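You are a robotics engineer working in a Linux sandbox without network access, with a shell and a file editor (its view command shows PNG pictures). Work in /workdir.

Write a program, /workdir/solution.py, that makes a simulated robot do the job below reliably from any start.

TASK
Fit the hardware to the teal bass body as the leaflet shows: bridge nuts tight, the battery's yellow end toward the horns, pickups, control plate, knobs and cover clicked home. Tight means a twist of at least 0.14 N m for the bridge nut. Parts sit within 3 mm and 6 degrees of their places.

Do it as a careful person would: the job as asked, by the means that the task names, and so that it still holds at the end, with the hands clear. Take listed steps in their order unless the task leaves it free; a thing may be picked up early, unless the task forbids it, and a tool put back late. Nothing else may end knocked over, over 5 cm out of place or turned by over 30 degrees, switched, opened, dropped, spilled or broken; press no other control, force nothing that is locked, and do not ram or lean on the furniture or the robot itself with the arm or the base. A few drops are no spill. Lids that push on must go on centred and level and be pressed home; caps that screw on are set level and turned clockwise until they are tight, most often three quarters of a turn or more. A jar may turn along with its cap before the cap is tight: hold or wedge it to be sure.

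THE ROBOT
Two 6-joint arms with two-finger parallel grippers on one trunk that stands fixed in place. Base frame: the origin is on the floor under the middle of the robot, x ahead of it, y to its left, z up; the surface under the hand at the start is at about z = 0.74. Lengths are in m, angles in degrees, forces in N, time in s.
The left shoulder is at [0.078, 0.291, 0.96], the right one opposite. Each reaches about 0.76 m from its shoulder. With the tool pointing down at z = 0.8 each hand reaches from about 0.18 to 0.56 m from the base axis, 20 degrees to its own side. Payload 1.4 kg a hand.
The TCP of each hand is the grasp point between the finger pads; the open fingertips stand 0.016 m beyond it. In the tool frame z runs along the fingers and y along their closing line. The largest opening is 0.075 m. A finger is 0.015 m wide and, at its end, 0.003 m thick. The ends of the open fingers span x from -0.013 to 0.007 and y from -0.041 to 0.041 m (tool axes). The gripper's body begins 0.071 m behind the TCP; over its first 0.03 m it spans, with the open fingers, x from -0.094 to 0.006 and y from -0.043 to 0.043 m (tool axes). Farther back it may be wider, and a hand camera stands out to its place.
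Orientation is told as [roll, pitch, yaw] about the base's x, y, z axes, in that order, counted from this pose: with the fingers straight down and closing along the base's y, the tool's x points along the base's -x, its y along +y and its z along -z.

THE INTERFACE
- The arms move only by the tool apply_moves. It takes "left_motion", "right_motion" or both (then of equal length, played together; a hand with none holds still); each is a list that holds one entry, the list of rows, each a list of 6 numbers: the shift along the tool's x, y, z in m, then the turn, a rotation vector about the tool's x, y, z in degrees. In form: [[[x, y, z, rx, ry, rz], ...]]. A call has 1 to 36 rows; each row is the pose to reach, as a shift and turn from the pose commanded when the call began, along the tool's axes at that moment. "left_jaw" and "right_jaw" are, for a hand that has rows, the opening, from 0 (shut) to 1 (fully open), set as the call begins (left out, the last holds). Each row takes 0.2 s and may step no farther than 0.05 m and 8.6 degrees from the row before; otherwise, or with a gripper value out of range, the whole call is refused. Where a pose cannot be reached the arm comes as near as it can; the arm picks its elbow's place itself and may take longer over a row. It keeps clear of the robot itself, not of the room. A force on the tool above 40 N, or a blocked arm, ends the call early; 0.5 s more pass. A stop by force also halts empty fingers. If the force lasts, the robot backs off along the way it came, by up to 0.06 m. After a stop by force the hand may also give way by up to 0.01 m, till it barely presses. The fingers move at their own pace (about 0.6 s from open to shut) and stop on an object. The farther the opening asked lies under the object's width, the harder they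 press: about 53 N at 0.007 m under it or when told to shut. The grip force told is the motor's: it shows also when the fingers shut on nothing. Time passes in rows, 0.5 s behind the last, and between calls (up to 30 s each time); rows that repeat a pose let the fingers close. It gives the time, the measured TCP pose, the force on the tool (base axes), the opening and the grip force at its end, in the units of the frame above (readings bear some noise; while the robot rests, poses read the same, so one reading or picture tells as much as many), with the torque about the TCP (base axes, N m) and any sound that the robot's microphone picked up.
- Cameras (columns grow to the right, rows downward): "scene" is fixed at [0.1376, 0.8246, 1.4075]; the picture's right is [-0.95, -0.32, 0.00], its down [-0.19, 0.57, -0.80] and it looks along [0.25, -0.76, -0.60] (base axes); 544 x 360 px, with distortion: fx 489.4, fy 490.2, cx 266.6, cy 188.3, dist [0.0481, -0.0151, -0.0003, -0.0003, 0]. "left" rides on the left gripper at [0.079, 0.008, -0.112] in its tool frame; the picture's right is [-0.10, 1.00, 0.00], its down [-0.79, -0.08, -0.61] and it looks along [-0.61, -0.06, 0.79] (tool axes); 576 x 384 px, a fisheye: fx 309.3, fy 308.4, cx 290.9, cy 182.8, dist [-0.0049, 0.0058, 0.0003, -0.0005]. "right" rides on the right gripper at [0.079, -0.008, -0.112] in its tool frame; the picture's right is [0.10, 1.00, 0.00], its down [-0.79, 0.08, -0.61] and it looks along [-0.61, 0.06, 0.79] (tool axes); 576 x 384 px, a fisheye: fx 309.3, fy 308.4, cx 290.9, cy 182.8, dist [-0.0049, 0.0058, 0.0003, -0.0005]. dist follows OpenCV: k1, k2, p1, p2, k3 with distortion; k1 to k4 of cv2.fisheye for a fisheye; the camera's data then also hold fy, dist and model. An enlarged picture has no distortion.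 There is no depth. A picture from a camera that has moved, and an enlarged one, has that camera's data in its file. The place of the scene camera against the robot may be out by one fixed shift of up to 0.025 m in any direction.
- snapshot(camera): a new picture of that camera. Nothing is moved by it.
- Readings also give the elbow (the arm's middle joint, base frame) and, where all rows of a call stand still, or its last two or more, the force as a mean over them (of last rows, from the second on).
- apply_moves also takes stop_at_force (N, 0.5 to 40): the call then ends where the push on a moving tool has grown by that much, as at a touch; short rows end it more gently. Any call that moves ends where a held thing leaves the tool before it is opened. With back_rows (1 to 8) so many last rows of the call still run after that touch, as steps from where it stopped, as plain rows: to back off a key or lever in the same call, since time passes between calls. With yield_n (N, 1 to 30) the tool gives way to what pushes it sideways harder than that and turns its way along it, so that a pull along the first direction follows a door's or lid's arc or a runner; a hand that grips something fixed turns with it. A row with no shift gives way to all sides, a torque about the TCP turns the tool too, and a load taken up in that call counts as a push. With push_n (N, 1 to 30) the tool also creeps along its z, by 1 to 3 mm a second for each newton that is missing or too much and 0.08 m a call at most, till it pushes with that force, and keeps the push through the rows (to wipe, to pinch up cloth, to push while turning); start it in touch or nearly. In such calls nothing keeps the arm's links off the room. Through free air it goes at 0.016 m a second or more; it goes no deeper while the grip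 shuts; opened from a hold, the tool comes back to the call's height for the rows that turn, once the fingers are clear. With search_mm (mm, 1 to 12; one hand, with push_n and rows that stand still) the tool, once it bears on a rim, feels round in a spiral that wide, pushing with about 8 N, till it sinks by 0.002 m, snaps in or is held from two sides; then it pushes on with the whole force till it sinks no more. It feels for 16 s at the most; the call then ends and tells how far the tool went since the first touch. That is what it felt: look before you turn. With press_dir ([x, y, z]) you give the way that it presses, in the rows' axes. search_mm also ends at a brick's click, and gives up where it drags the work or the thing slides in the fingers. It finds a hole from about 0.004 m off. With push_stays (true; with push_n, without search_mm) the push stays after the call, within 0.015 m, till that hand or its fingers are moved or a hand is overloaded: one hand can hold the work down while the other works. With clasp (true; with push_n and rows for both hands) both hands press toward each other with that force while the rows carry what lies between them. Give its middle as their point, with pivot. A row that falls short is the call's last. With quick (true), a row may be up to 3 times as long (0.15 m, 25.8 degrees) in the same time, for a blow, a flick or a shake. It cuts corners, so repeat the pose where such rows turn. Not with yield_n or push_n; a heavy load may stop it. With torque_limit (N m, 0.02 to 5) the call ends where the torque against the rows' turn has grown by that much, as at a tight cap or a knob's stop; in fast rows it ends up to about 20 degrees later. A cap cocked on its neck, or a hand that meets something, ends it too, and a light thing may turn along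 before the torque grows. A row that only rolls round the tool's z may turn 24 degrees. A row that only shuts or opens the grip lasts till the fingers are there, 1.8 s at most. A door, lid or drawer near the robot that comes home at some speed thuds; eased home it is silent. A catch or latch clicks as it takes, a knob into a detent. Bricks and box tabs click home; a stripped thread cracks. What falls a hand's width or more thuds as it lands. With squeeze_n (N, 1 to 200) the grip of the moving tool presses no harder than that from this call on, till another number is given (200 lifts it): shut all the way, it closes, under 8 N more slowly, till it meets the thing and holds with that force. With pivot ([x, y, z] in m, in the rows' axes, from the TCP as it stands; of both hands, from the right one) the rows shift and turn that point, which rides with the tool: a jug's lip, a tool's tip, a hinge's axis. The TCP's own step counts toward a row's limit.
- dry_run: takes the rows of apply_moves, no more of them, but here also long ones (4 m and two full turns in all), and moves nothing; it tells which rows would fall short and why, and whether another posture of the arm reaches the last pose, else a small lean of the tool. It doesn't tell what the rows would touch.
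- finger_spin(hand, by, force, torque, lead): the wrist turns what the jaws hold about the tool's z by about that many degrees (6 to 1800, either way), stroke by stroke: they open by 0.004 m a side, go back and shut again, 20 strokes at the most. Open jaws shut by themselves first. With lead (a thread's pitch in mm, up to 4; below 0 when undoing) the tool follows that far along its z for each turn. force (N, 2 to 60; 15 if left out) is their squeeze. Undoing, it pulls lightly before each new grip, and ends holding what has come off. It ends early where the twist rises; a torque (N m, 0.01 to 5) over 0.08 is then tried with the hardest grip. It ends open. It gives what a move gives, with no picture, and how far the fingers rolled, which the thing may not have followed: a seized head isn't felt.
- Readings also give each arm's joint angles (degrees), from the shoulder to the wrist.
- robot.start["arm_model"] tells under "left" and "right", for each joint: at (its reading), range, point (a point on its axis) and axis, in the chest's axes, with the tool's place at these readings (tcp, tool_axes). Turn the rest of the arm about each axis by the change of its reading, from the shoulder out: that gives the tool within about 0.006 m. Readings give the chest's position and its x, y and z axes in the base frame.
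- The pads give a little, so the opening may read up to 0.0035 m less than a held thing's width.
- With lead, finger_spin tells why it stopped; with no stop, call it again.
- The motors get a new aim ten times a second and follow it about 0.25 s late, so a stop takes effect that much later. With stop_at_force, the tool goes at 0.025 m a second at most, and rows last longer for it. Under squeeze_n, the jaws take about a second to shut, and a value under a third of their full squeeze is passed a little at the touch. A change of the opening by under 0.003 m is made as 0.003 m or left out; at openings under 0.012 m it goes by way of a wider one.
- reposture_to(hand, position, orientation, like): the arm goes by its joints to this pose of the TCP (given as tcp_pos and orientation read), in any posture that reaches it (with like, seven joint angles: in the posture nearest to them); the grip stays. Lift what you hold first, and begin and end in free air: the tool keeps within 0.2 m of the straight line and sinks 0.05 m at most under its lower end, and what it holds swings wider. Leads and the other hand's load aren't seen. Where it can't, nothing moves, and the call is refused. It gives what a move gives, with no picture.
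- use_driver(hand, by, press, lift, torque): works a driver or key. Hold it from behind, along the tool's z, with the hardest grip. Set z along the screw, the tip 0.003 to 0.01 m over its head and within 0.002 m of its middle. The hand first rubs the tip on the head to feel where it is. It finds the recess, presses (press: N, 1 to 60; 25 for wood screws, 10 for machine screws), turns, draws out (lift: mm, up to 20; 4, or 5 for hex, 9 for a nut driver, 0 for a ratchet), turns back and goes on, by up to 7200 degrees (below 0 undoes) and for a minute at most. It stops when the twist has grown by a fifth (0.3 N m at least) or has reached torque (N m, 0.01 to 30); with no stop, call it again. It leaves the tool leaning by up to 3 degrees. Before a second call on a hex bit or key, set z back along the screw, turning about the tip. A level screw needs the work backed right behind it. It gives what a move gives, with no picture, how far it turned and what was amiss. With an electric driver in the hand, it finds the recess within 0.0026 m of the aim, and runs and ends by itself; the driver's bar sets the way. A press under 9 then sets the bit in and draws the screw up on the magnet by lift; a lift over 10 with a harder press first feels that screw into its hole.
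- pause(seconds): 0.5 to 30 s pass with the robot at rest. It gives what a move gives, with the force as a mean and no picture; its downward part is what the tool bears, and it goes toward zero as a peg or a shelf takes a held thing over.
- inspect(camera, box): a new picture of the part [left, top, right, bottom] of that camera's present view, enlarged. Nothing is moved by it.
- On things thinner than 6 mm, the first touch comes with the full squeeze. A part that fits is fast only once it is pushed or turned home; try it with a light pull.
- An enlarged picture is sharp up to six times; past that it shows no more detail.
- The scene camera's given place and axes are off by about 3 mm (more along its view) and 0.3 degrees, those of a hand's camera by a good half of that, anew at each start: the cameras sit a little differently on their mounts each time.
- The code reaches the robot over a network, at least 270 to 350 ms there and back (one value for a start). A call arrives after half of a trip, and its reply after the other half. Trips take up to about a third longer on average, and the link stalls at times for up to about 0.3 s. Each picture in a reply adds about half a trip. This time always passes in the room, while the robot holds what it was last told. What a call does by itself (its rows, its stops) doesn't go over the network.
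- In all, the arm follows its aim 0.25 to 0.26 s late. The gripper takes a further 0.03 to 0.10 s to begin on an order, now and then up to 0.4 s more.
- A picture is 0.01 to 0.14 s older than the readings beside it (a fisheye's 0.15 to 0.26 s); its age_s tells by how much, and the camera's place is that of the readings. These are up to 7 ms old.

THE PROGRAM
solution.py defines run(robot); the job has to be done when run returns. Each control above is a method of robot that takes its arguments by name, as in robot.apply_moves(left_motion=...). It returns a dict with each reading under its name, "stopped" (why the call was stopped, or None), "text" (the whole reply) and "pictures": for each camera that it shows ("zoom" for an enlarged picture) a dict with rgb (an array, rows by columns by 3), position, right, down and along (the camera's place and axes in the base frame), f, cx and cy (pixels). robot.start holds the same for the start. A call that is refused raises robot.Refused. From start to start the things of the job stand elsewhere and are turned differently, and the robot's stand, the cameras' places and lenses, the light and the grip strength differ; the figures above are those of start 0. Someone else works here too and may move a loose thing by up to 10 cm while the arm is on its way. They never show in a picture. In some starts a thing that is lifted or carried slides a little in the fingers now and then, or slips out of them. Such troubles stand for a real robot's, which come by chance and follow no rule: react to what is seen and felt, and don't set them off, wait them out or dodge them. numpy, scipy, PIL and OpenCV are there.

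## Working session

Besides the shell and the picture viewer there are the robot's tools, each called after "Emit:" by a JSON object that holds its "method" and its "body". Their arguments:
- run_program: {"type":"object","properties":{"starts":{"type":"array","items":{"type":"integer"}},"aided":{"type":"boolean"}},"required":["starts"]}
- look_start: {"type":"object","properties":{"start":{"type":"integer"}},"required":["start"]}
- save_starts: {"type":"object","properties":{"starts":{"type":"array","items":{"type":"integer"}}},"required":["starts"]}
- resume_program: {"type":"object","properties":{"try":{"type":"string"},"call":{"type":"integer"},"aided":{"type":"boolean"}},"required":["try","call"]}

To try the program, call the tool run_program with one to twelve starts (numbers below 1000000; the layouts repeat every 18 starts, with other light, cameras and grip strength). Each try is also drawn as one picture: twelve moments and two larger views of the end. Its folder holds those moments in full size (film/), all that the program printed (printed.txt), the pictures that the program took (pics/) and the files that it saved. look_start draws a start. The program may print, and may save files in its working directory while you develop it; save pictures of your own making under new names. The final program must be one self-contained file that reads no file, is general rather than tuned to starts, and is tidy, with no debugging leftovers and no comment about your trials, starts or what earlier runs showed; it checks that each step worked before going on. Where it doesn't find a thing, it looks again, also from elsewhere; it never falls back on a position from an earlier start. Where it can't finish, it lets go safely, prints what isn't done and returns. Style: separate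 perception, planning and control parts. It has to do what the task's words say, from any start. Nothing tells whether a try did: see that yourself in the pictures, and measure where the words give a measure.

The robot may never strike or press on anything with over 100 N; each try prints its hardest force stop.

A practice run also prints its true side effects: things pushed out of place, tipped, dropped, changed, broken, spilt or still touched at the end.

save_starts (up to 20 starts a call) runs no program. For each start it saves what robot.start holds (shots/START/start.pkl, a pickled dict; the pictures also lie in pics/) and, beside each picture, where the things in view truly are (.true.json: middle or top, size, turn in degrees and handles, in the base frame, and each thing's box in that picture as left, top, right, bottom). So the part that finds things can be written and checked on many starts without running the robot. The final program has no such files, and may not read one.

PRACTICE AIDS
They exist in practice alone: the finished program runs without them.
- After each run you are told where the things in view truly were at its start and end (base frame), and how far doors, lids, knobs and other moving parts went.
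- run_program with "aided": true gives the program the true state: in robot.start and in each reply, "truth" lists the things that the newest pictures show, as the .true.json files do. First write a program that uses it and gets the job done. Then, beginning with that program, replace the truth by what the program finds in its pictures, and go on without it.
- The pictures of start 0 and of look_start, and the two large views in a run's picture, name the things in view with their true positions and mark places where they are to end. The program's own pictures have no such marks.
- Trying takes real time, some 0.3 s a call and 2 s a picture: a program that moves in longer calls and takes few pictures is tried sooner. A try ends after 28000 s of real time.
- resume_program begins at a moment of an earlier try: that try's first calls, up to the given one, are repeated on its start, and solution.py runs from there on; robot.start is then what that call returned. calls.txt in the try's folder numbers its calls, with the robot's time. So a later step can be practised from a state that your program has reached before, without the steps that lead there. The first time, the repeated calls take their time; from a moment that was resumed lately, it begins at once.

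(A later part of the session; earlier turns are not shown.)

```bash
cd /workdir && cat src/40_models.py src/44_parts.py src/50_views.py
```

```text
# ======================================================================================
# Models: the hand, the bass body and its hardware
# ======================================================================================

TIP = 0.016
OPEN = 0.075

# Sections of a finger (mm): tool z, far and near edge along x, inner and outer face along y.
FINGER_SECTIONS = [(15, -6.9, 7.2, 0.1, 2.35), (-10.6, -25.2, 7.2, 0.1, 6.8),
                   (-27, -41.2, 7.2, 1.5, 13.5), (-43, -70.4, 2.3, 3.1, 23.9),
                   (-62, -95, 7, 3.1, 26)]


def finger_shape(side, sections):
    return Shape([Solid([(x, side * y, z) for z, far, near, inner, outer in pair
                         for x in (far, near) for y in (inner, outer)], "black")
                  for pair in zip(sections, sections[1:])], step=1.5, creases=0)


FINGERS = {side: finger_shape(side, FINGER_SECTIONS) for side in (1, -1)}
FINGER_ENDS = {side: finger_shape(side, FINGER_SECTIONS[:3]) for side in (1, -1)}
RAILS = Shape([Solid(brick(104, 90, -100, -61, x=-44), "black")], step=50)


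def hand_solids(opening):
    """What a hand's own camera sees of it, in the tool's frame."""
    return [(FINGERS[s], shift(0, s * opening / 2, 0)) for s in (1, -1)] + [(RAILS, np.eye(4))]


def spline(points, parts=4):
    points, count = np.array(points, float), len(points)
    run = np.r_[0, np.cumsum(np.linalg.norm(np.diff(points, axis=0), axis=1) ** 0.5)]
    at = np.interp(np.linspace(0, count - 1, parts * (count - 1) + 1), np.arange(count), run)
    return CubicSpline(run, points)(at)


# The body's frame has its origin in the top face and x toward the horns.
BODY_HEIGHT, BODY_FILLET = 0.040, 4.7
BODY_OUTLINE = spline([
    (152.4, 27.7), (146.1, 34.6), (136.7, 42.6), (136.3, 59.2), (149.7, 71.5), (170.5, 80.3),
    (190.5, 87.9), (194.1, 95), (184.1, 103.6), (159.9, 107.3), (125.2, 105.9), (90.5, 99),
    (55.1, 93.9), (19.9, 99.4), (-15.3, 111.2), (-50.3, 123.6), (-89.9, 127), (-124.6, 120.1),
    (-157.6, 97.5), (-181.6, 63.4), (-194, 19.5), (-197.4, -25), (-192.8, -64.2),
    (-175.4, -96.6), (-147.6, -120.7), (-99.8, -132.8), (-60.6, -129.8), (-20.7, -117.9),
    (19.2, -102.9), (54.9, -96.2), (90.3, -101), (119.9, -103.3), (146.9, -99.1),
    (157.3, -90.4), (150.2, -79.8), (135.6, -68.5), (123.7, -54.6), (128.3, -39.4),
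    (141.5, -31.9), (152.4, -30.7)])
NECK_POCKET = np.array([(150, 27.9), (87.5, 27.9), (84.5, 24.9), (84.5, -24.9), (87.5, -27.9),
                        (150, -27.9)])
CAVITIES = [rounded(37.2, 91.2, 3.4, -55.5), rounded(21.2, 91.2, 3.4, 24.5),
            rounded(109.2, 23.2, 4.3, -85.5, -100)]
STUDS, STUD_HEIGHT = [(-135.5, -54), (-135.5, 54)], 20.5
BOX, BOX_HEIGHT = (-75.5, 95), 8

BODY = Shape(
    [Solid(layers(circle(4.8, *stud, 12), 0, STUD_HEIGHT), "chrome") for stud in STUDS]
    + [Solid(brick(56.1, 24.7, 0, BOX_HEIGHT, 0, *BOX), "black")],
    [Mark(layers(cavity, 0), "black") for cavity in CAVITIES]
    + [Mark(layers(BODY_OUTLINE, -BODY_FILLET), "teal", 0.5, closed=False, fillet=BODY_FILLET),
       Mark(layers(NECK_POCKET, 0), weight=0.5, closed=False),
       Mark(layers(rounded(50.5, 19.1, 0, *BOX), BOX_HEIGHT), "black")], step=2.5)
BODY_BLOCK = Shape([Solid(layers(BODY_OUTLINE[::4] * 1.03, -40, 0))], step=50)


# The mat's frame has its origin in the top face, 159 mm behind the front edge, and x toward
# the leaflet. The platform is the robot's own, in the base frame.
TABLE_TOP, MAT_TOP = 0.74, 0.752
BODY_TOP = MAT_TOP + BODY_HEIGHT
MAT = Shape([Solid(brick(525, 779, -12, 0, x=103.5))], step=6, creases=1)
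LEAFLET = Shape([Solid([(x, y, z) for x, z in ((171.4, 0), (325.5, 272.5), (360, 0))
                        for y in (-211, 211)])], step=6, creases=1)
MAT_LINES = Shape(LEAFLET.solids, [Mark(layers(rounded(517, 771, 0, 103.5), 0), "grey")], 6, 1)
SURROUNDINGS = Shape([Solid(brick(700, 500, -12, 70, x=100, y=side * 820)) for side in (1, -1)]
                     + [Solid(brick(500, 2000, -12, 270, x=630))], step=200)
PLATFORM = Shape([Solid(brick(300, 900, 820, 880))]
                 + [Solid(layers(circle(100, 60, y, 12), 880, 1000)) for y in (-300, 300)], step=200)


@dataclass(eq=False)
class Kind:
    """One sort of hardware. Its frame stands at the middle of its underside when it is fitted.

    seats: its places in the body's frame (x, y, z in mm).
    entry: how far above its seat it begins to enter (mm).
    let_go: how far above its seat it is far enough in to be let go (mm).
    grips: the ways to hold it, each a closing line, a width and points between the pads (mm).
    faces: its directions that can point up when it lies at rest.
    twins: the turns that leave it looking the same.
    aliases: the turns about its middle that only the marks on its top tell apart.
    clicks: whether it has to be pressed until it clicks.
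    host: the part on which it sits, if that is not the body.
    """
    name: str
    shape: Shape
    seats: list
    entry: float
    let_go: float
    grips: list
    faces: list
    twins: np.ndarray
    round: bool = False
    aliases: np.ndarray = field(default_factory=lambda: turns(1))
    clicks: bool = False
    host: "Kind" = None

    @cached_property
    def size(self):
        return np.linalg.norm(np.ptp(self.shape.hull, axis=0))

    @cached_property
    def middle(self):
        return (self.shape.hull.min(0) + self.shape.hull.max(0)) / 2

    def turn_between(self, poses, pose):
        """By how many degrees poses differ from another one, as far as that can be told."""
        if self.round:
            return angle(poses[..., :3, 2], pose[:3, 2])
        trace = np.einsum("...ij,tij->...t", poses[..., :3, :3], (pose @ self.twins)[:, :3, :3])
        return np.degrees(np.arccos(np.clip((trace.max(-1) - 1) / 2, -1, 1)))

    def seat(self, number, height=0.0):
        return shift(np.array(self.seats[number], float) * MM + height * Z)


def turns(count):
    return turn(Z, np.arange(count) * 360 / count)


def spots(diameter, xs, ys, height, material, weight):
    return [Mark(layers(circle(diameter, x, y, 12), height), material, weight)
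            for x in xs for y in ys]


def underside(diameter, material):
    return Mark(layers(circle(diameter, sides=12)[::-1], 0), material, normal=(0, 0, -1))


def pickup(name, length, material, poles, x):
    core = layers(rounded(length - 2.6, 87.5, 2.3), 1.3, 30.8)
    shape = Shape([Solid(core, material, 1.3)],
                  spots(6, poles, STRINGS, 32.4, "spot" if material == "black" else "any", 0.7),
                  creases=0.3 if material == "black" else 0.2)
    grips = [(X, length, [(0, y, z) for y, z in ((0, 16), (0, 25), (22, 16), (22, 24))]),
             (Z, 32, [(0, y, 16) for y in (0, 22)])]
    return Kind(name, shape, [(x, 0, -20)], 20, 6, grips, [Z, -Z, X, Y], turns(2),
                aliases=turn(Y, [0, 180]), clicks=True)


STRINGS = (-28.5, -9.5, 9.5, 28.5)
SHAFTS = (-40, 0, 40)

WIDE_PICKUP = pickup("wide pickup", 36, "black", (-8, 8), -55.5)
SLIM_PICKUP = pickup("slim pickup", 20, "cream", (0,), 24.5)
BRIDGE = Kind(
    "bridge",
    Shape([Solid(layers(rounded(26, 130, 3.2), 0, 11), "chrome"),
           Solid(layers(rounded(35, 80, 3.2, -17.5), 0, 11), "chrome")],
          spots(7, (0,), (-54, 54), 11, "black", 2) + spots(5.8, (-26,), STRINGS, 11, "black", 2)
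          + [Mark(layers(rounded(17, 15.5, 0, 0, y), 11), weight=0.5) for y in STRINGS]),
    [(-135.5, 0, 0)], STUD_HEIGHT, 3, [(X, 48, [(-11, 0, 6.5), (-11, 0, 8)])], [Z], turns(1))
NUT = Kind(
    "bridge nut",
    Shape([Solid(layers(circle(23.7), 4.2, 13.8), "black"),
           Solid(layers(circle(13.8), 0, 4.2), "black")],
          spots(6.6, (0,), (0,), 14, "any", 1.5) + [underside(d, "any") for d in (8.3, 13.4)],
          step=1, creases=1),
    [(x, y, 11) for x, y in STUDS], STUD_HEIGHT - 11, 0,
    [(Y, 23.7, [(0, 0, 9), (0, 0, 6)]), (Z, 13.8, [(0, 0, 6.9)])], [Z, -Z, X], turns(24), round=True)
SADDLE = Kind(
    "saddle",
    Shape([Solid(brick(15.8, 14.35, 0, 20, 0.8), "brass", 0.8)],
          [Mark(layers(rounded(14.2, 2.3), 20))], step=1, creases=0.15),
    [(-135.5, y, 4) for y in STRINGS], 7, 3,
    [(X, 15.8, [(0, 0, 10), (0, 0, 14)]), (Y, 14.35, [(0, 0, 10)]), (Z, 20, [(0, 0, 10)])],
    [Z, -Z, X, Y], turns(2), aliases=turn(Y, [0, 0, 180, 180]) @ turn(Z, [0, 90, 0, 90]),
    host=BRIDGE)
SADDLE_CORE = Shape([Solid(brick(6, 14.35, 0, 20))], step=20)
PLATE = Kind(
    "control plate",
    Shape([Solid(layers(rounded(122, 29.8, 7.7), 19.6, 22.2), "chrome"),
           Solid(layers(rounded(108, 22, 4.5), 0, 19.6), "steel")]
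          + [Solid(layers(circle(10.5, x, 0, 12), 22.2, 24.3), "chrome") for x in SHAFTS]
          + [Solid(layers(circle(5.8, x, 0, 12), 24.3, 36.1), "brass") for x in SHAFTS]),
    [(-85.5, -100, -19.6)], 19.6, 8,
    [(Y, 29.8, [(0, 0, 21)]), (X, 45.8, [(20, 0, 30)]), (Z, 22.2, [(20, 0, 11.1)])],
    [Z, unit([0, 19.6, 3.9])], turns(2), clicks=True)
KNOB = Kind(
    "knob",
    Shape([Solid(layers(circle(19.1), 0, 12.3), "black"),
           Solid(np.vstack([layers(circle(19.05), 12.3, 15.4), layers(circle(15.8), 17.1),
                            layers(circle(11), 18.5), layers(circle(4), 19)]), "chrome")],
          [underside(7.4, "any")], step=1),
    [(-85.5 + x, -100, 5) for x in SHAFTS], 11.5, 6,
    [(Y, 19, [(0, 0, 8)]), (Z, 19, [(0, 0, 9.5)])], [Z, -Z, X], turns(24), round=True,
    clicks=True, host=PLATE)
BATTERY = Kind(
    "battery",
    Shape([Solid(brick(33.5, 17, 0, 26, 0.7, -7.25), "blue", 0.7),
           Solid(brick(11.8, 17, 0, 26, 0.7, 15.4), "yellow", 0.7)]
          + [Solid([(x, y, z + dz) for y, dz in circle(7, sides=12) for x in (21.3, 24)], "chrome")
             for z in (6.75, 19.25)], step=1.5),
    [(*BOX, -20)], 28, 18,
    [(Y, 17, [(-1, 0, z) for z in (5, 13, 21)]), (X, 48, [(0, 0, 19.25), (0, 0, 6.75)]), (Z, 26, [(-1, 0, 13)])],
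    [Z, Y, X], np.array([np.eye(4), shift(0, 0, 0.026) @ turn(X, 180)]))
COVER = Kind(
    "battery cover",
    Shape([Solid(brick(63, 31.5, 0, 8), "black"), Solid(brick(63.2, 31.7, 8, 12.1, 1.1), "black", 1.1)],
          [Mark(layers(rounded(57.3, 25.9)[::-1], 0), normal=(0, 0, -1))], step=1.5),
    [(*BOX, 0)], 8, 4,
    [(line, width, [(0, 0, z) for z in (3, 6, 9)]) for line, width in ((Y, 31.5), (X, 63))],
    [Z, -Z, Y], turns(2), clicks=True)

LEAFLET_ORDER = (WIDE_PICKUP, SLIM_PICKUP, BRIDGE, NUT, SADDLE, PLATE, KNOB, BATTERY, COVER)


@dataclass(eq=False)
class Part:
    """One piece of hardware, its pose in the base frame and how well pictures bore that out.

    Once it is put in, it has a seat's number; it is fast when it has clicked or is tight.
    """
    kind: Kind
    pose: np.ndarray
    support: float = 1.0
    studied: bool = False
    number: int = None
    fast: bool = False

    @property
    def centre(self):
        return apply(self.pose, self.kind.middle)

    @property
    def hull(self):
        return apply(self.pose, self.kind.shape.hull)

    def covers(self, points, margin):
        """Whether any of these points lies in the part or within so far of it."""
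        return (self.kind.shape.depth(apply(inverse(self.pose), points)) > -margin).any()


# ======================================================================================
# Perception: pictures, and fitting shapes to their edges
# ======================================================================================

class View:
    """A picture with its lens, the camera's place and the things known to block its sight."""

    def __init__(self, picture):
        self.rgb = np.asarray(picture["rgb"])
        self.size = np.array(self.rgb.shape[1::-1])
        u, _, v = np.linalg.svd(np.array([picture[k] for k in ("right", "down", "along")], float))
        self.pose = frame(*(u @ v), picture["position"])
        self.focal = np.array([picture["f"], picture.get("fy", picture["f"])], float)
        self.centre = np.array([picture["cx"], picture["cy"]], float)
        self.lens, self.dist = picture.get("model"), np.array(picture.get("dist", []), float)
        self.hand = self.read = self.local = None
        self.blockers = []
        self.white = np.ones(3)
        self.cache = {}

    @property
    def eye(self):
        return self.pose[:3, 3]

    def _pixels(self, local):
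        x, y, z, k = local[..., 0], local[..., 1], local[..., 2], self.dist
        if self.lens == "fisheye":
            r = np.hypot(x, y) + 1e-12
            t = np.arctan2(r, z)
            gain = t * np.polyval(np.r_[k[::-1], 1], t * t) / r
            return np.stack([x * gain, y * gain], -1) * self.focal + self.centre
        x, y = x / np.maximum(z, 1e-4), y / np.maximum(z, 1e-4)
        if self.lens:
            r = np.minimum(x * x + y * y, 1.5)
            gain = 1 + r * (k[0] + r * (k[1] + r * k[4]))
            x, y = (x * gain + 2 * k[2] * x * y + k[3] * (r + 2 * x * x),
                    y * gain + 2 * k[3] * x * y + k[2] * (r + 2 * y * y))
        return np.stack([x, y], -1) * self.focal + self.centre

    def project(self, points):
        return self._pixels((np.asarray(points, float) - self.eye) @ self.pose[:3, :3])

    def rays(self, pixels):
        """Directions (base axes) in which these pixels look."""
        flat = (np.asarray(pixels, float) - self.centre) / self.focal
        guess = flat.copy()
        for _ in range(5):
            r = np.linalg.norm(guess, axis=-1, keepdims=True) + 1e-12
            local = np.concatenate([guess * np.sin(r) / r, np.cos(r)] if self.lens == "fisheye"
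                                   else [guess, np.ones_like(r)], -1)
            guess += flat - (self._pixels(local) - self.centre) / self.focal
        return unit(local) @ self.pose[:3, :3].T

    def ground(self, pixels, height):
        """Where these pixels lie on the level at that height."""
        rays = self.rays(pixels)
        return self.eye + rays * (height - self.eye[2]) / np.minimum(rays[..., 2:], -0.05)

    def scale(self, point):
        """Pixels per metre at that point."""
        local = apply(inverse(self.pose), point)
        depth = np.linalg.norm(local) if self.lens == "fisheye" else max(local[2], 0.02)
        return self.focal[0] / depth

    def shows(self, points, border=3, blockers=()):
        pixels = self.project(points)
        seen = ((pixels > border) & (pixels < self.size - 1 - border)).all(-1)
        mine = [(shape, self.pose @ pose, 1.5 * MM) for shape, pose in self.blockers]
        for shape, pose, margin in mine + list(blockers):
            if seen.any():
                back = inverse(pose)
                seen[seen] = ~shape.hides(apply(back, self.eye), apply(back, points[seen]), margin)
        return seen

    def clear(self):
        """The pixels that the camera's own hand does not cover."""
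        if "clear" not in self.cache:
            columns, rows = (np.arange(1.5, n, 4) for n in self.size)
            far = self.eye + self.rays(np.stack(np.meshgrid(columns, rows), -1).reshape(-1, 2))
            mask = self.shows(far, 0).reshape(len(rows), -1).astype(np.uint8)
            mask = cv2.erode(mask, np.ones((3, 3), np.uint8))
            self.cache["clear"] = cv2.resize(mask, tuple(self.size.tolist())) > 0
        return self.cache["clear"]

    def balance(self, white):
        self.white, self.cache = white, {}

    def smooth(self, octave):
        """The picture in balanced colours, blurred for steps of 2 ** octave pixels."""
        if octave not in self.cache:
            image = self.rgb.astype(np.float32) * (self.white.mean() / self.white).astype("f")
            self.cache[octave] = cv2.GaussianBlur(image, (0, 0), 0.55 * 2 ** octave)
        return self.cache[octave]


def sample(image, pixels):
    flat = np.asarray(pixels, np.float32).reshape(-1, 2)
    count = len(flat)
    flat = np.vstack([flat, np.zeros((256 - count % 256, 2), np.float32)]).reshape(-1, 256, 2)
    values = cv2.remap(image, flat, None, cv2.INTER_LINEAR, borderMode=cv2.BORDER_REPLICATE)
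    return values.reshape((-1,) + image.shape[2:])[:count].reshape(
        np.shape(pixels)[:-1] + image.shape[2:])


@dataclass
class Match:
    """Edges of a picture found across the edges of a shape: three for each sample."""
    pixels: np.ndarray
    normal: np.ndarray
    slope: np.ndarray
    offset: np.ndarray
    strength: np.ndarray
    weight: np.ndarray
    grain: float


def match_edges(view, shape, pose, span, pivot, blockers=()):
    """Search the picture within span (m) of each edge; slope is in pixels per m and radian."""
    edges = shape.edges(apply(inverse(pose), view.eye))
    points = apply(pose, edges.points)
    keep = view.shows(points, 3, blockers)
    if keep.sum() < 4:
        return None
    edges, points = edges[keep], points[keep]
    pixels = view.project(points)
    lens = np.stack([view.project(points + 1e-4 * axis) - pixels for axis in (X, Y, Z)], -1) / 1e-4
    scale = np.median(np.linalg.norm(lens, axis=(1, 2))) / np.sqrt(2)
    along = np.einsum("nij,nj->ni", lens, edges.along @ pose[:3, :3].T)
    length = np.linalg.norm(along, axis=1)
    along = unit(along)
    normal = along[:, ::-1] * [1, -1]
    outward = np.einsum("nij,nj->ni", lens, edges.outward @ pose[:3, :3].T)
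    normal *= np.where((normal * outward).sum(1, keepdims=True) < 0, -1, 1)
    push = np.einsum("ni,nij->nj", normal, lens)
    slope = np.c_[push, np.cross(points - pivot, push)]

    reach = max(3.0, span * scale)
    octave = int(np.clip(np.log2(reach / 7), 0, 3))
    stride = 2 ** octave
    count = int(np.ceil(reach / stride))
    steps = np.arange(-count - 2, count + 3) * stride
    sideways = np.array([-1, 0, 1]) * np.clip(shape.step * scale / 3, 1, 4)
    profile = sample(view.smooth(octave), pixels[:, None, None] + steps[:, None, None]
                     * normal[:, None, None] + sideways[:, None] * along[:, None, None]).mean(2)
    change = (profile[:, 2:] - profile[:, :-2]) / 2
    size = np.linalg.norm(change, axis=2) / np.sqrt(3)
    before, here, after = size[:, :-2], size[:, 1:-1], size[:, 2:]
    floor = 1.0 + 0.022 * profile[:, 2:-2].mean(2)
    strength = here ** 2 / (here ** 2 + floor ** 2) * (0.8 + 0.2 * here / (here + 8 * floor))
    strength *= (here >= before) & (here > after)
    strength *= np.where(np.einsum("nsc,nc->ns", change[:, 1:-1], edges.contrast) < 0, 0.15, 1)
    fine = 0.5 * (before - after) / np.minimum(before - 2 * here + after, -1e-6)
    offset = steps[2:-2] + stride * np.clip(fine, -0.5, 0.5)
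    best = np.argsort(-strength * np.exp(-0.5 * (offset / reach) ** 2), 1)[:, :3]
    weight = edges.weight * np.minimum(length / scale, 1)
    return Match(pixels, normal, slope, np.take_along_axis(offset, best, 1),
                 np.take_along_axis(strength, best, 1), weight,
                 max(0.6 * stride, 0.12 * MM * scale))


@dataclass
class Fit:
    """A fitted pose, the share of its edges that the pictures bear out, and how sure it is."""
    pose: np.ndarray
    support: float = 0.0
    length: float = 0.0
    information: np.ndarray = field(default_factory=lambda: np.zeros((6, 6)))


def doubt(position, rotation, axes=np.eye(4)):
    """Information matrix of a pose known to so many mm and degrees along these axes."""
    sigma = np.r_[np.broadcast_to(position, 3) * MM, np.radians(np.broadcast_to(rotation, 3))]
    both = np.kron(np.eye(2), axes[:3, :3])
    return both @ np.diag(sigma ** -2.0) @ both.T


def fit_shape(shape, guess, views, prior, spans, pivot=None, blockers=(), start=None):
    """Move a shape until its edges lie on those of the pictures, searching so many mm."""
    pivot = guess[:3, 3] if pivot is None else pivot

    def placed(move):
        return shift(pivot + move[:3]) @ turn(np.degrees(move[3:])) @ shift(-pivot) @ guess

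    move = np.zeros(6)
    if start is not None:
        change = start @ inverse(guess)
        move = np.r_[apply(change, pivot) - pivot, np.radians(twist(change)[3:])]
    result = Fit(placed(move))
    for span in spans:
        matches = [match_edges(view, shape, placed(move), span * MM, pivot + move[:3], blockers)
                   for view in views]
        matches = [match for match in matches if match]
        if not matches:
            return Fit(placed(move))
        slope, offset, strength, weight = (np.concatenate([getattr(m, k) for m in matches])
                                           for k in ("slope", "offset", "strength", "weight"))
        grain = np.concatenate([np.full(len(m.weight), m.grain) for m in matches])
        wide = span * MM * np.linalg.norm(slope[:, :3], axis=1)
        step = np.zeros(6)
        for share in (0.6, 0.4, 0.25, 0.15, 0.1):
            sigma = np.maximum(share * wide, 1.3 * grain)[:, None]
            miss = offset - (slope @ step)[:, None]
            odds = strength * np.exp(-0.5 * (miss / sigma) ** 2)
            belief = odds / (odds.sum(1, keepdims=True) + 0.25)
            trust = weight / (1.5 * np.maximum(grain, 0.5 * sigma[:, 0])) ** 2
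            information = (slope * (trust * belief.sum(1))[:, None]).T @ slope
            pull = slope.T @ (trust * (belief * miss).sum(1)) - prior @ (move + step)
            step += np.linalg.solve(information + prior, pull)
        move += step
        miss = (offset - (slope @ step)[:, None]) / (2 * grain[:, None])
        borne = (strength * np.exp(-0.5 * miss ** 2)).max(1)
        result = Fit(placed(move), borne @ weight / weight.sum(), weight.sum() * shape.step,
                     information)
    return result
```

```bash
cd /workdir && cat src/60_terrain.py src/64_grasps.py
```

```text
# ======================================================================================
# Planning: room for the arm
# ======================================================================================

class Terrain:
    """The height of what stands in each cell of the workplace."""

    GRID = Grid(0.002)

    def __init__(self, heights):
        self.heights, self.cache = heights, {}

    @classmethod
    def around(cls, mat, body):
        """The table, the mat, the leaflet, the robot's platform and the bare body."""
        table = np.full(cls.GRID.shape, TABLE_TOP, np.float32)
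        ground = cls(table).plus([(MAT, mat), (LEAFLET, mat), (SURROUNDINGS, mat),
                                  (PLATFORM, np.eye(4))])
        along = unit(np.gradient(BODY_OUTLINE, axis=0))
        outline = BODY_OUTLINE + BODY_FILLET * along[:, ::-1] * [1, -1]
        for points, depth in [(outline, 0)] + [(c, 0.01) for c in CAVITIES + [NECK_POCKET]]:
            cls.GRID.fill(ground.heights, apply(body, layers(points, 0) * MM), body[2, 3] - depth)
        return ground.plus([(BODY, body)])

    def plus(self, placed):
        """This terrain with some shapes standing in it."""
        heights, grid = self.heights.copy(), self.GRID
        for shape, pose in placed:
            for solid in shape.solids:
                corners, pad = apply(pose, solid.corners), solid.radius + grid.cell
                (x0, y0), (x1, y1) = (grid.index(p) for p in (corners.min(0) - pad,
                                                              corners.max(0) + pad))
                places = grid.place(np.stack(np.mgrid[x0:x1 + 1, y0:y1 + 1], -1))
                planes = solid.planes @ inverse(pose)
                rise = np.where(np.abs(planes[:, 2]) < 1e-6, 1e-6, planes[:, 2])
                spare = 0.4 * grid.cell * np.linalg.norm(planes[:, :2], axis=1)
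                levels = (spare - planes[:, 3] - places @ planes[:, :2].T) / rise
                top = np.where(rise > 0, levels, np.inf).min(-1)
                inside = top >= np.where(rise < 0, levels, -np.inf).max(-1)
                patch = heights[x0:x1 + 1, y0:y1 + 1]
                patch[inside] = np.maximum(patch, top)[inside]
        return Terrain(heights)

    def height(self, points, radius=0.0):
        """The greatest height within that radius of each point."""
        cells = round(radius / self.GRID.cell)
        if cells not in self.cache:
            pool = 1 if cells < 5 else 2 if cells < 12 else 4
            heights = cv2.dilate(self.heights, np.ones((pool, pool), np.uint8), anchor=(0, 0))
            disc = cv2.getStructuringElement(cv2.MORPH_ELLIPSE, (2 * (cells // pool) + 1,) * 2)
            self.cache[cells] = Grid(pool * self.GRID.cell), cv2.dilate(heights[::pool, ::pool], disc)
        grid, heights = self.cache[cells]
        return heights[grid.index(points)]

    def clears(self, points, radius, rise=None):
        """Whether all points of each set keep that far from the terrain, sideways and upward."""
        return (points[..., 2] - self.height(points, radius)
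                > (radius if rise is None else rise)).all(-1)

    def hides(self, eyes, points, margin=0.0):
        """Whether the terrain stands in the way from an eye to a point."""
        share = np.linspace(0.17, 0.95, 22)[:, None] ** 2
        way = points[..., None, :] + (eyes - points)[..., None, :] * share
        return (way[..., 2] < self.height(way) + margin - 0.002).any(-1)

    def level_room(self, height):
        """For each cell, how far the ground around it stays level at that height."""
        even = (np.abs(self.heights - height) < 0.001).astype(np.uint8)
        return cv2.distanceTransform(even, cv2.DIST_L2, 5) * self.GRID.cell


def dotted(corners, spacing):
    """Points along a line through these corners (mm)."""
    return MM * np.vstack([np.linspace(a, b, 2 + int(np.linalg.norm(np.subtract(b, a)) / spacing))
                           for a, b in zip(corners, corners[1:])])


FINGER_END = np.vstack([dotted([(7, top, -10), (7, tip, 16), (-7, tip, 16), (-25, top, -10)], 4)
                        for tip, top in ((0, 0), (2.4, 6.8))]
                       + [dotted([(0, 3, 12), (-9, 6.8, -10)], 5)])
FINGER_ROOT = np.vstack([dotted([(7, y2, -60), (7, y1, -27), (7, y0, -12), (-27, y0, -12),
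                                 (-41, y1, -27), (-70, y2, -41), (-95, y2, -44)], 9)
                         for y0, y1, y2 in ((0, 1, 3), (7, 13.5, 24))])
HAND_BLOCK = np.vstack([dotted([(7, 45, z), (7, -45, z), (-95, -45, z), (-95, 45, z), (7, 45, z)],
                               14) for z in (-60, -82)])
CAMERA_STALK = dotted([(85, 0, -121), (0, 0, -125)], 20)
HAND_MOTOR = dotted([(-44, 0, -105), (-44, 0, -180)], 25)


def finger_points(tools, points, opening):
    half = np.asarray(opening, float).reshape(-1, 1, 1) / 2 * tools[:, None, :3, 1]
    return np.concatenate([apply(tools, points) + half,
                           apply(tools, points * [1, -1, 1]) - half], 1)


def hand_fits(terrain, tools, opening, margin=0.0):
    """Whether the hand is clear at each of these poses; the fingertips may come very near."""
    opening = np.broadcast_to(opening, len(tools))
    fits = np.ones(len(tools), bool)
    for points, on_finger, radius, rise in (
            (CAMERA_STALK, False, 0.02, 0.02), (HAND_MOTOR, False, 0.038, 0.035),
            (FINGER_END, True, 0.002, 0.0012), (FINGER_ROOT, True, 0.006, 0.004),
            (HAND_BLOCK, False, 0.008, 0.006)):
        placed = (finger_points(tools[fits], points, opening[fits]) if on_finger
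                  else apply(tools[fits], points))
        fits[fits] = terrain.clears(placed, radius + margin, rise + margin)
    return fits


def arm_fits(terrain, arm, q, opening, margin=0.0, load=None):
    """Whether the arm can stand at each of these true angles, clear of everything."""
    fits = arm.slack(q) > 2
    elbow, wrist, palm, tools = arm.links(q[fits])
    share = np.linspace(0, 1, 6)[:, None]
    fore = wrist[:, None, :3, 3] * (1 - share) + elbow[:, None, :3, 3] * share
    motor = apply(palm, np.array([(-0.065, 0, 0), (-0.03, 0, 0), (0, 0, -0.035)]))
    free = terrain.clears(np.concatenate([fore, motor], 1), 0.038 + margin)
    upper = elbow[:, None, :3, 3] * share + arm.base * (1 - share)
    outliers = apply(tools, np.array([CAMERA_STALK[0], (0, 0, 0), (-0.09, 0, -0.06)]))
    free &= np.linalg.norm(upper[:, :, None] - outliers[:, None], axis=-1).min((1, 2)) > 0.08
    if load is not None:
        free &= terrain.clears(apply(tools, load), 0.004 + margin, margin)
    free[free] = hand_fits(terrain, tools[free], np.broadcast_to(opening, len(q))[fits][free],
                           margin)
    fits[fits] = free
    return fits


def between(first, last, step=2.0):
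    return np.linspace(first, last, 2 + int(np.abs(last - first).max() / step))


def plan_route(terrain, arm, start, goal, opening, load=None, margin=0.012):
    """Angles by which the arm passes from start to goal; near either end it may come closer."""
    ends = arm.forward(np.array([start, goal]))

    def free(first, last):
        q = between(first, last, 1.5)
        away = np.min([np.abs(q - end).max(1) for end in (start, goal)], 0)
        return (arm_fits(terrain, arm, q[away > 8], opening, margin, load).all()
                and arm_fits(terrain, arm, q[(away > 2) & (away <= 8)], opening, 0, load).all())

    if free(start, goal):
        return [start, goal]
    rng = np.random.default_rng(0)
    stops = []
    for end, q in zip(ends, (start, goal)):
        inward = unit((arm.base - end[:3, 3]) * [1, 1, 0])
        moves = np.array([up * Z + back * inward for up in (0.03, 0.06, 0.1, 0.15)
                          for back in (0, 0.05, -0.05)])
        moves = np.vstack([moves, -np.outer((0.04, 0.08), end[:3, 2])])
        raised = arm.solve(shift(moves) @ end)
        stops.append([q] + [r for r in raised[arm_fits(terrain, arm, raised, opening, margin, load)]
                            if free(q, r)])
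    ways = [[start, a, b, goal] for a in stops[0] for b in stops[1]]
    for spread in (0, 15, 30):
        if spread:
            ways = [[start, a, (a + b) / 2 + rng.normal([0, -10, 0, 0, 0, 0], spread), b, goal]
                    for a, b in ([ends[rng.integers(len(ends))] for ends in stops]
                                 for _ in range(120))]
        for way in sorted(ways, key=lambda way: np.linalg.norm(np.diff(way, axis=0), axis=1).sum()):
            if all(free(a, b) for a, b in zip(way[1:-2], way[2:-1])):
                return way
    return None


def travel(first, last):
    return np.abs((last - first) * [1, 1, 1, 0.7, 0.7, 0.4]).max(-1) / 100


def sight_options(terrain, arm, lens, targets, distances, margin, rng, count=2500):
    """Random postures that aim the hand's camera at the targets, and what each shows of them.

    The lens is a view of the open hand's camera, placed in the tool's frame.
    """
    aims = targets[rng.integers(len(targets), size=(3, count))].mean(0)
    lean = turn(Z, rng.uniform(0, 360, count)) @ turn(X, 50 * np.sqrt(rng.random(count)))
    aside = turn(Y, rng.normal(0, 8, count)) @ turn(X, rng.uniform(-20, -6, count))
    cameras = (shift(aims) @ lean @ shift(0, 0, rng.uniform(*distances, count)) @ DOWN
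               @ turn(Z, rng.uniform(0, 360, count)) @ aside)
    q = arm.solve(cameras @ inverse(lens.pose))
    keep = (arm.slack(q) > 6) & arm_fits(terrain, arm, q, OPEN, margin)
    q, cameras = q[keep][:400], cameras[keep][:400]
    pixels = lens.project(apply(lens.pose @ inverse(cameras), targets))
    shown = ((pixels > 12) & (pixels < lens.size - 12)).all(-1)
    column, row = np.clip(pixels, 0, lens.size - 1).astype(int).transpose(2, 0, 1)
    eyes = cameras[:, None, :3, 3]
    shown &= lens.clear()[row, column] & ~terrain.hides(eyes, targets[None])
    return q, shown, eyes - targets


# ======================================================================================
# Planning: grasps, and the way of a part to its seat
# ======================================================================================

PAD = MM * np.array([(x, 0, z) for z in np.arange(14, -11, -1.3)
                     for x in np.arange(6.5, -6.9 - 0.715 * (15 - z), -1.3)])
HOVER, WIDE, NARROW, RELEASE = 0.035, 0.011, 0.006, 0.005


@dataclass
class Grasps:
    """Poses of the tool in a part's frame, the widths that they hold and how poorly."""
    tool: np.ndarray
    width: np.ndarray
    cost: np.ndarray


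@cache
def grasps_of(kind):
    rows = []
    for line, width, points in kind.grips:
        asides = (0, -4, 4) if kind.size < 0.04 else (0,)
        for side, point, bite, aside in product((1, -1), points, (0.5, 3.5, 7, 12), asides):
            start = np.roll(line, 1)
            tools = (frame(np.cross(side * line, start), side * line, start, np.array(point) * MM)
                     @ turn(Y, np.arange(0, 360, 7.5)) @ shift(aside * MM, 0, bite * MM - TIP))
            touch = kind.shape.depth(finger_points(tools, PAD, (width - 1.4) * MM)) > 0
            touch = touch.reshape(len(tools), 2, -1)
            count = touch.sum(2)
            middle = touch @ PAD / np.maximum(count, 1)[..., None]
            spread = np.sqrt((touch * ((PAD - middle[:, :, None]) ** 2).sum(-1)).sum(2)
                             / np.maximum(count, 1)).min(1)
            weight = apply(inverse(tools), kind.middle[None])[:, 0]
            lever = np.linalg.norm((weight - middle.mean(1))[:, ::2], axis=1)
            hand = np.concatenate([apply(tools, HAND_BLOCK)] + [
                finger_points(tools, np.vstack([FINGER_END, FINGER_ROOT]), (width + more) * MM)
                for more in (1, 9)], 1)
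            clear = kind.shape.depth(hand).max(1) < -0.3 * MM
            depth = TIP - np.where(touch, PAD[:, 2], TIP).min(2).max(1)
            cost = ((2.5 * MM + 0.08 * lever) / np.maximum(spread, 1e-5)
                    + 4 * MM / np.maximum(depth, 1e-5))
            for k in np.flatnonzero(clear & (count.min(1) >= 8) & (cost < 3.5)):
                rows.append((tools[k], width * MM, cost[k]))
    return Grasps(*(np.array(column) for column in zip(*rows)))


def upward(tools):
    """The steepest direction along which the fingers can come and go without sweeping sideways."""
    line = tools[..., :3, 1]
    return unit(Z - line * line[..., 2:])


def hovering(tools, height=HOVER):
    return shift(upward(tools) * height) @ tools


def stance_costs(terrain, arm, tools, opening):
    """How awkward it is to come down to each pose; infinite if it can't be done.

    Without an arm, only the hand is judged.
    """
    shape, opening = tools.shape[:-2], np.broadcast_to(opening, tools.shape[:-2]).ravel()
    tools = tools.reshape(-1, 4, 4)
    costs = (angle(tools[:, :3, 2], -Z) / 55) ** 2 + 3 * np.abs(tools[:, 2, 1])
    fits = (np.abs(tools[:, 2, 1]) < 0.55) & (tools[:, 2, 2] < 0.1)
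    for height, margin in ((0, 0), (HOVER, 0.004)):
        poses, keep = hovering(tools[fits], height), np.flatnonzero(fits)
        if arm is None:
            fits[keep] = hand_fits(terrain, poses, opening[keep], margin)
        else:
            q = arm.solve(poses)
            costs[keep] += 2 / np.maximum(arm.slack(q), 1)
            fits[keep] = arm_fits(terrain, arm, q, opening[keep], margin) & (arm.slack(q) > 3)
    costs[fits] += 0.8 * ~hand_fits(terrain, tools[fits], opening[fits], 0.002)
    return np.where(fits, costs, np.inf).reshape(shape)


def cheapest(costs, tools):
    """The least cost along the first axis, and the tool's pose that goes with it."""
    best, index = costs.argmin(0), np.arange(costs.shape[1])
    return costs[best, index], tools[best, index]


def best_stances(terrain, arm, kind, pose, spare):
    """For each grasp of a part in this pose or a twin of it, the least cost and the tool's pose."""
    grasps = grasps_of(kind)
    tools = pose @ kind.twins[:, None] @ grasps.tool
    return cheapest(stance_costs(terrain, arm, tools, grasps.width + spare), tools)


class Rest:
    """A part lying on one of its faces on open ground at the origin, and each grasp's costs there.

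    It can be set down somewhat tipped about the closing line, as long as it falls onto that face.
    """

    def __init__(self, kind, up):
        grasps, hull = grasps_of(kind), kind.shape.hull - kind.middle
        self.pose = lay_down(kind, swing(up, Z), np.zeros(3))
        ground = Terrain(np.zeros(Terrain.GRID.shape, np.float32))
        self.take_cost, self.take = best_stances(ground, None, kind, self.pose, WIDE)

        def heights(attitudes):
            return -(attitudes[..., 2, :3] @ hull.T).min(-1)

        tips = np.arange(1, 46.0)
        rising = np.diff(heights(turn(np.array([X, -X, Y, -Y])[:, None], tips) @ self.pose)) > 0
        self.unsteadiness = 0.0 if kind.round else 12 / (1 + np.cumprod(rising, 1).sum(1).min())
        tools = self.pose @ kind.twins[:, None] @ grasps.tool
        poses = self.pose @ kind.twins[(10 * np.abs(tools[..., 2, 1]) + tools[..., 2, 2]).argmin(0)]
        lines, costs, tools = (poses @ grasps.tool)[:, :3, 1], [], []
        for tip in (0, -4, 4, -8, 8, -15, 15):
            far, farther = (heights(turn(lines, share * tip) @ poses) for share in (2, 2.2))
            tipped = spin(turn(lines, tip) @ poses)
            tools.append(shift(0, 0, heights(tipped)) @ tipped @ shift(-kind.middle) @ grasps.tool)
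            cost = stance_costs(ground, None, tools[-1], grasps.width + WIDE) + abs(tip) / 10
            costs.append(np.where(farther >= far, cost + self.unsteadiness, np.inf))
        self.put_cost, self.put = cheapest(np.array(costs), np.array(tools))


@cache
def rests_of(kind):
    return [Rest(kind, up) for up in kind.faces]


def free_spots(terrain, count=10):
    """Level places on the mat and on the body, spread out and with much room about them."""
    spots, points = [], Terrain.GRID.points(0)[::3, ::3]
    for height, number in ((MAT_TOP, count - 4), (BODY_TOP, 4)):
        room = terrain.level_room(height)[::3, ::3]
        away = np.linalg.norm((points - [0.38, 0, 0]) * [1, 0.4, 0], axis=2)
        worth = np.where(room > 0.018, np.minimum(room, 0.06) - 0.15 * away, -np.inf)
        for _ in range(number):
            if np.isfinite(worth.max()):
                best = points[np.unravel_index(worth.argmax(), worth.shape)]
                worth[np.linalg.norm(points - best, axis=2) < 0.06] = -np.inf
                spots.append(best + height * Z)
    return np.array(spots).reshape(-1, 3)


def resting_places(terrain, kind, rest, spots):
    """Frames at these spots in which the part would lie well supported and clear of all else."""
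    places = (shift(spots)[:, None] @ turns(24)).reshape(-1, 4, 4)
    skin = apply(rest.pose, np.vstack([kind.shape.hull, kind.shape.skin]))
    floor = places[:, 2, 3, None]
    feet = apply(places, skin[skin[:, 2] < 0.001] * 1.1 + 0.003 * unit(skin[skin[:, 2] < 0.001]))
    return places[(terrain.height(apply(places, skin), 0.01) < floor + 0.001).all(1)
                  & (terrain.height(feet) > floor - 0.001).all(1)]


@dataclass
class Carry:
    """Take a part with the tool at one pose and bring it to another, where it then lies so."""
    cost: float
    hand: str
    grasp: np.ndarray
    width: float
    opening: float
    pick: np.ndarray
    place: np.ndarray
    rest: np.ndarray = None


def flattened(kind, pose):
    """The rotation that would put a part onto the face that it is nearest to lying on."""
    ups = (pose @ kind.twins)[:, :3, :3] @ np.transpose(kind.faces)
    return swing(max(np.swapaxes(ups, 1, 2).reshape(-1, 3), key=lambda up: up[2]), Z)


def pick_stances(terrain, arm, part, askew):
    """For each grasp of a part as it lies: the least cost, the tool's pose and the opening.

    Fingers that come down askew turn the part as they close.
    """
    kind, width = part.kind, grasps_of(part.kind).width
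    ways = [(terrain, part.pose, WIDE, 0.0), (terrain, part.pose, NARROW, 1.0)]
    if askew:
        around, lean = terrain.plus([(kind.shape, part.pose)]), twist(flattened(kind, part.pose))
        yaws = (0, -15, 15, -30, 30) if kind.size > 0.04 else (0, -15, 15)
        for yaw, share in product(yaws, (0, 0.5, 1) if np.linalg.norm(lean[3:]) > 8 else (0,)):
            rotation = turn(Z, yaw) @ untwist(share * lean)
            pose = shift(part.centre) @ rotation @ shift(-part.centre) @ part.pose
            cost = 1.5 + gap(rotation, np.eye(4))[1] / 15
            ways += [(around, pose, spare, cost) for spare in (0.016, 0.03)]
    costs, tools, openings = [], [], []
    for ground, pose, spare, extra in ways:
        openings.append(np.minimum(width + spare, OPEN))
        cost, tool = best_stances(ground, arm, kind, pose, openings[-1] - width)
        costs.append(cost + extra + grasps_of(kind).cost)
        tools.append(tool)
    costs = np.array(costs)
    return *cheapest(costs, np.array(tools)), cheapest(costs, np.array(openings))[1]


def seat_stances(terrain, arm, kind, seat):
    """For each grasp, the cost of putting the part into its seat, and the tool's pose when home."""
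    raised = shift(0, 0, kind.let_go * MM)
    costs, tools = best_stances(terrain, arm, kind, raised @ seat, RELEASE)
    tools, fits = inverse(raised) @ tools, np.isfinite(costs)
    costs[fits] += 0.4 * ~hand_fits(terrain, tools[fits], grasps_of(kind).width[fits] + RELEASE)
    slant = angle(apply(tools, CAMERA_STALK[:1])[:, 0] - seat[:3, 3], Z)
    return 1.5 * costs + (np.maximum(slant - 42, 0) / 10) ** 2, tools


def plan_carry(terrain, arms, part, seat, askew=False, extra=3.0, choice=24):
    """The first carry on the part's best way to its seat; each further one costs so much extra.

    Where no grasp serves both ends, the part is set down in between, to be taken anew.
    """
    kind, grasps, hands = part.kind, grasps_of(part.kind), list(arms)
    seat_cost, seat_tool = map(np.array, zip(*(seat_stances(terrain, arms[hand], kind, seat)
                                               for hand in hands)))
    pick_cost, pick_tool, opening = map(np.array, zip(*(
        pick_stances(terrain, arms[hand], part, askew) for hand in hands)))

    def carry(cost, h, g, place, rest=None):
        return Carry(cost, hands[h], grasps.tool[g], grasps.width[g], opening[h, g],
                     pick_tool[h, g], place, rest)

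    def shortlist(costs):
        order = np.argsort(costs, axis=1)[:, :choice]
        return [(h, row[np.isfinite(costs[h, row])]) for h, row in enumerate(order)]

    h, g = np.unravel_index((pick_cost + seat_cost).argmin(), pick_cost.shape)
    best = carry((pick_cost + seat_cost)[h, g], h, g, seat_tool[h, g])
    if best.cost <= pick_cost.min() + seat_cost.min() + extra + 1:
        return best

    rests, onward = rests_of(kind), seat_cost
    for _ in range(3):
        for rest in rests:
            remaining = (rest.take_cost + grasps.cost + onward).min() + extra
            onward = np.minimum(onward, rest.put_cost + remaining + 1)
    spots = free_spots(terrain)
    for rest in rests:
        places = resting_places(terrain, kind, rest, spots)
        second = np.full(len(places), np.inf)
        for h, gs in shortlist(rest.take_cost + grasps.cost + onward):
            costs = stance_costs(terrain, arms[hands[h]], places[:, None] @ rest.take[gs],
                                 grasps.width[gs] + WIDE) + grasps.cost[gs] + onward[h, gs]
            second = np.minimum(second, costs.min(1, initial=np.inf) + extra)
        places, second = places[np.isfinite(second)], second[np.isfinite(second)]
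        for h, gs in shortlist(pick_cost + rest.put_cost):
            tools = places[:, None] @ rest.put[gs]
            bare = (angle(rest.put[gs, :3, 2], -Z) / 55) ** 2
            costs = (stance_costs(terrain, arms[hands[h]], tools, grasps.width[gs] + WIDE)
                     + pick_cost[h, gs] + rest.put_cost[gs] - bare + second[:, None])
            if costs.size and costs.min() < best.cost:
                n, k = np.unravel_index(costs.argmin(), costs.shape)
                best = carry(costs[n, k], h, gs[k], tools[n, k], places[n] @ rest.pose)
    return best
```

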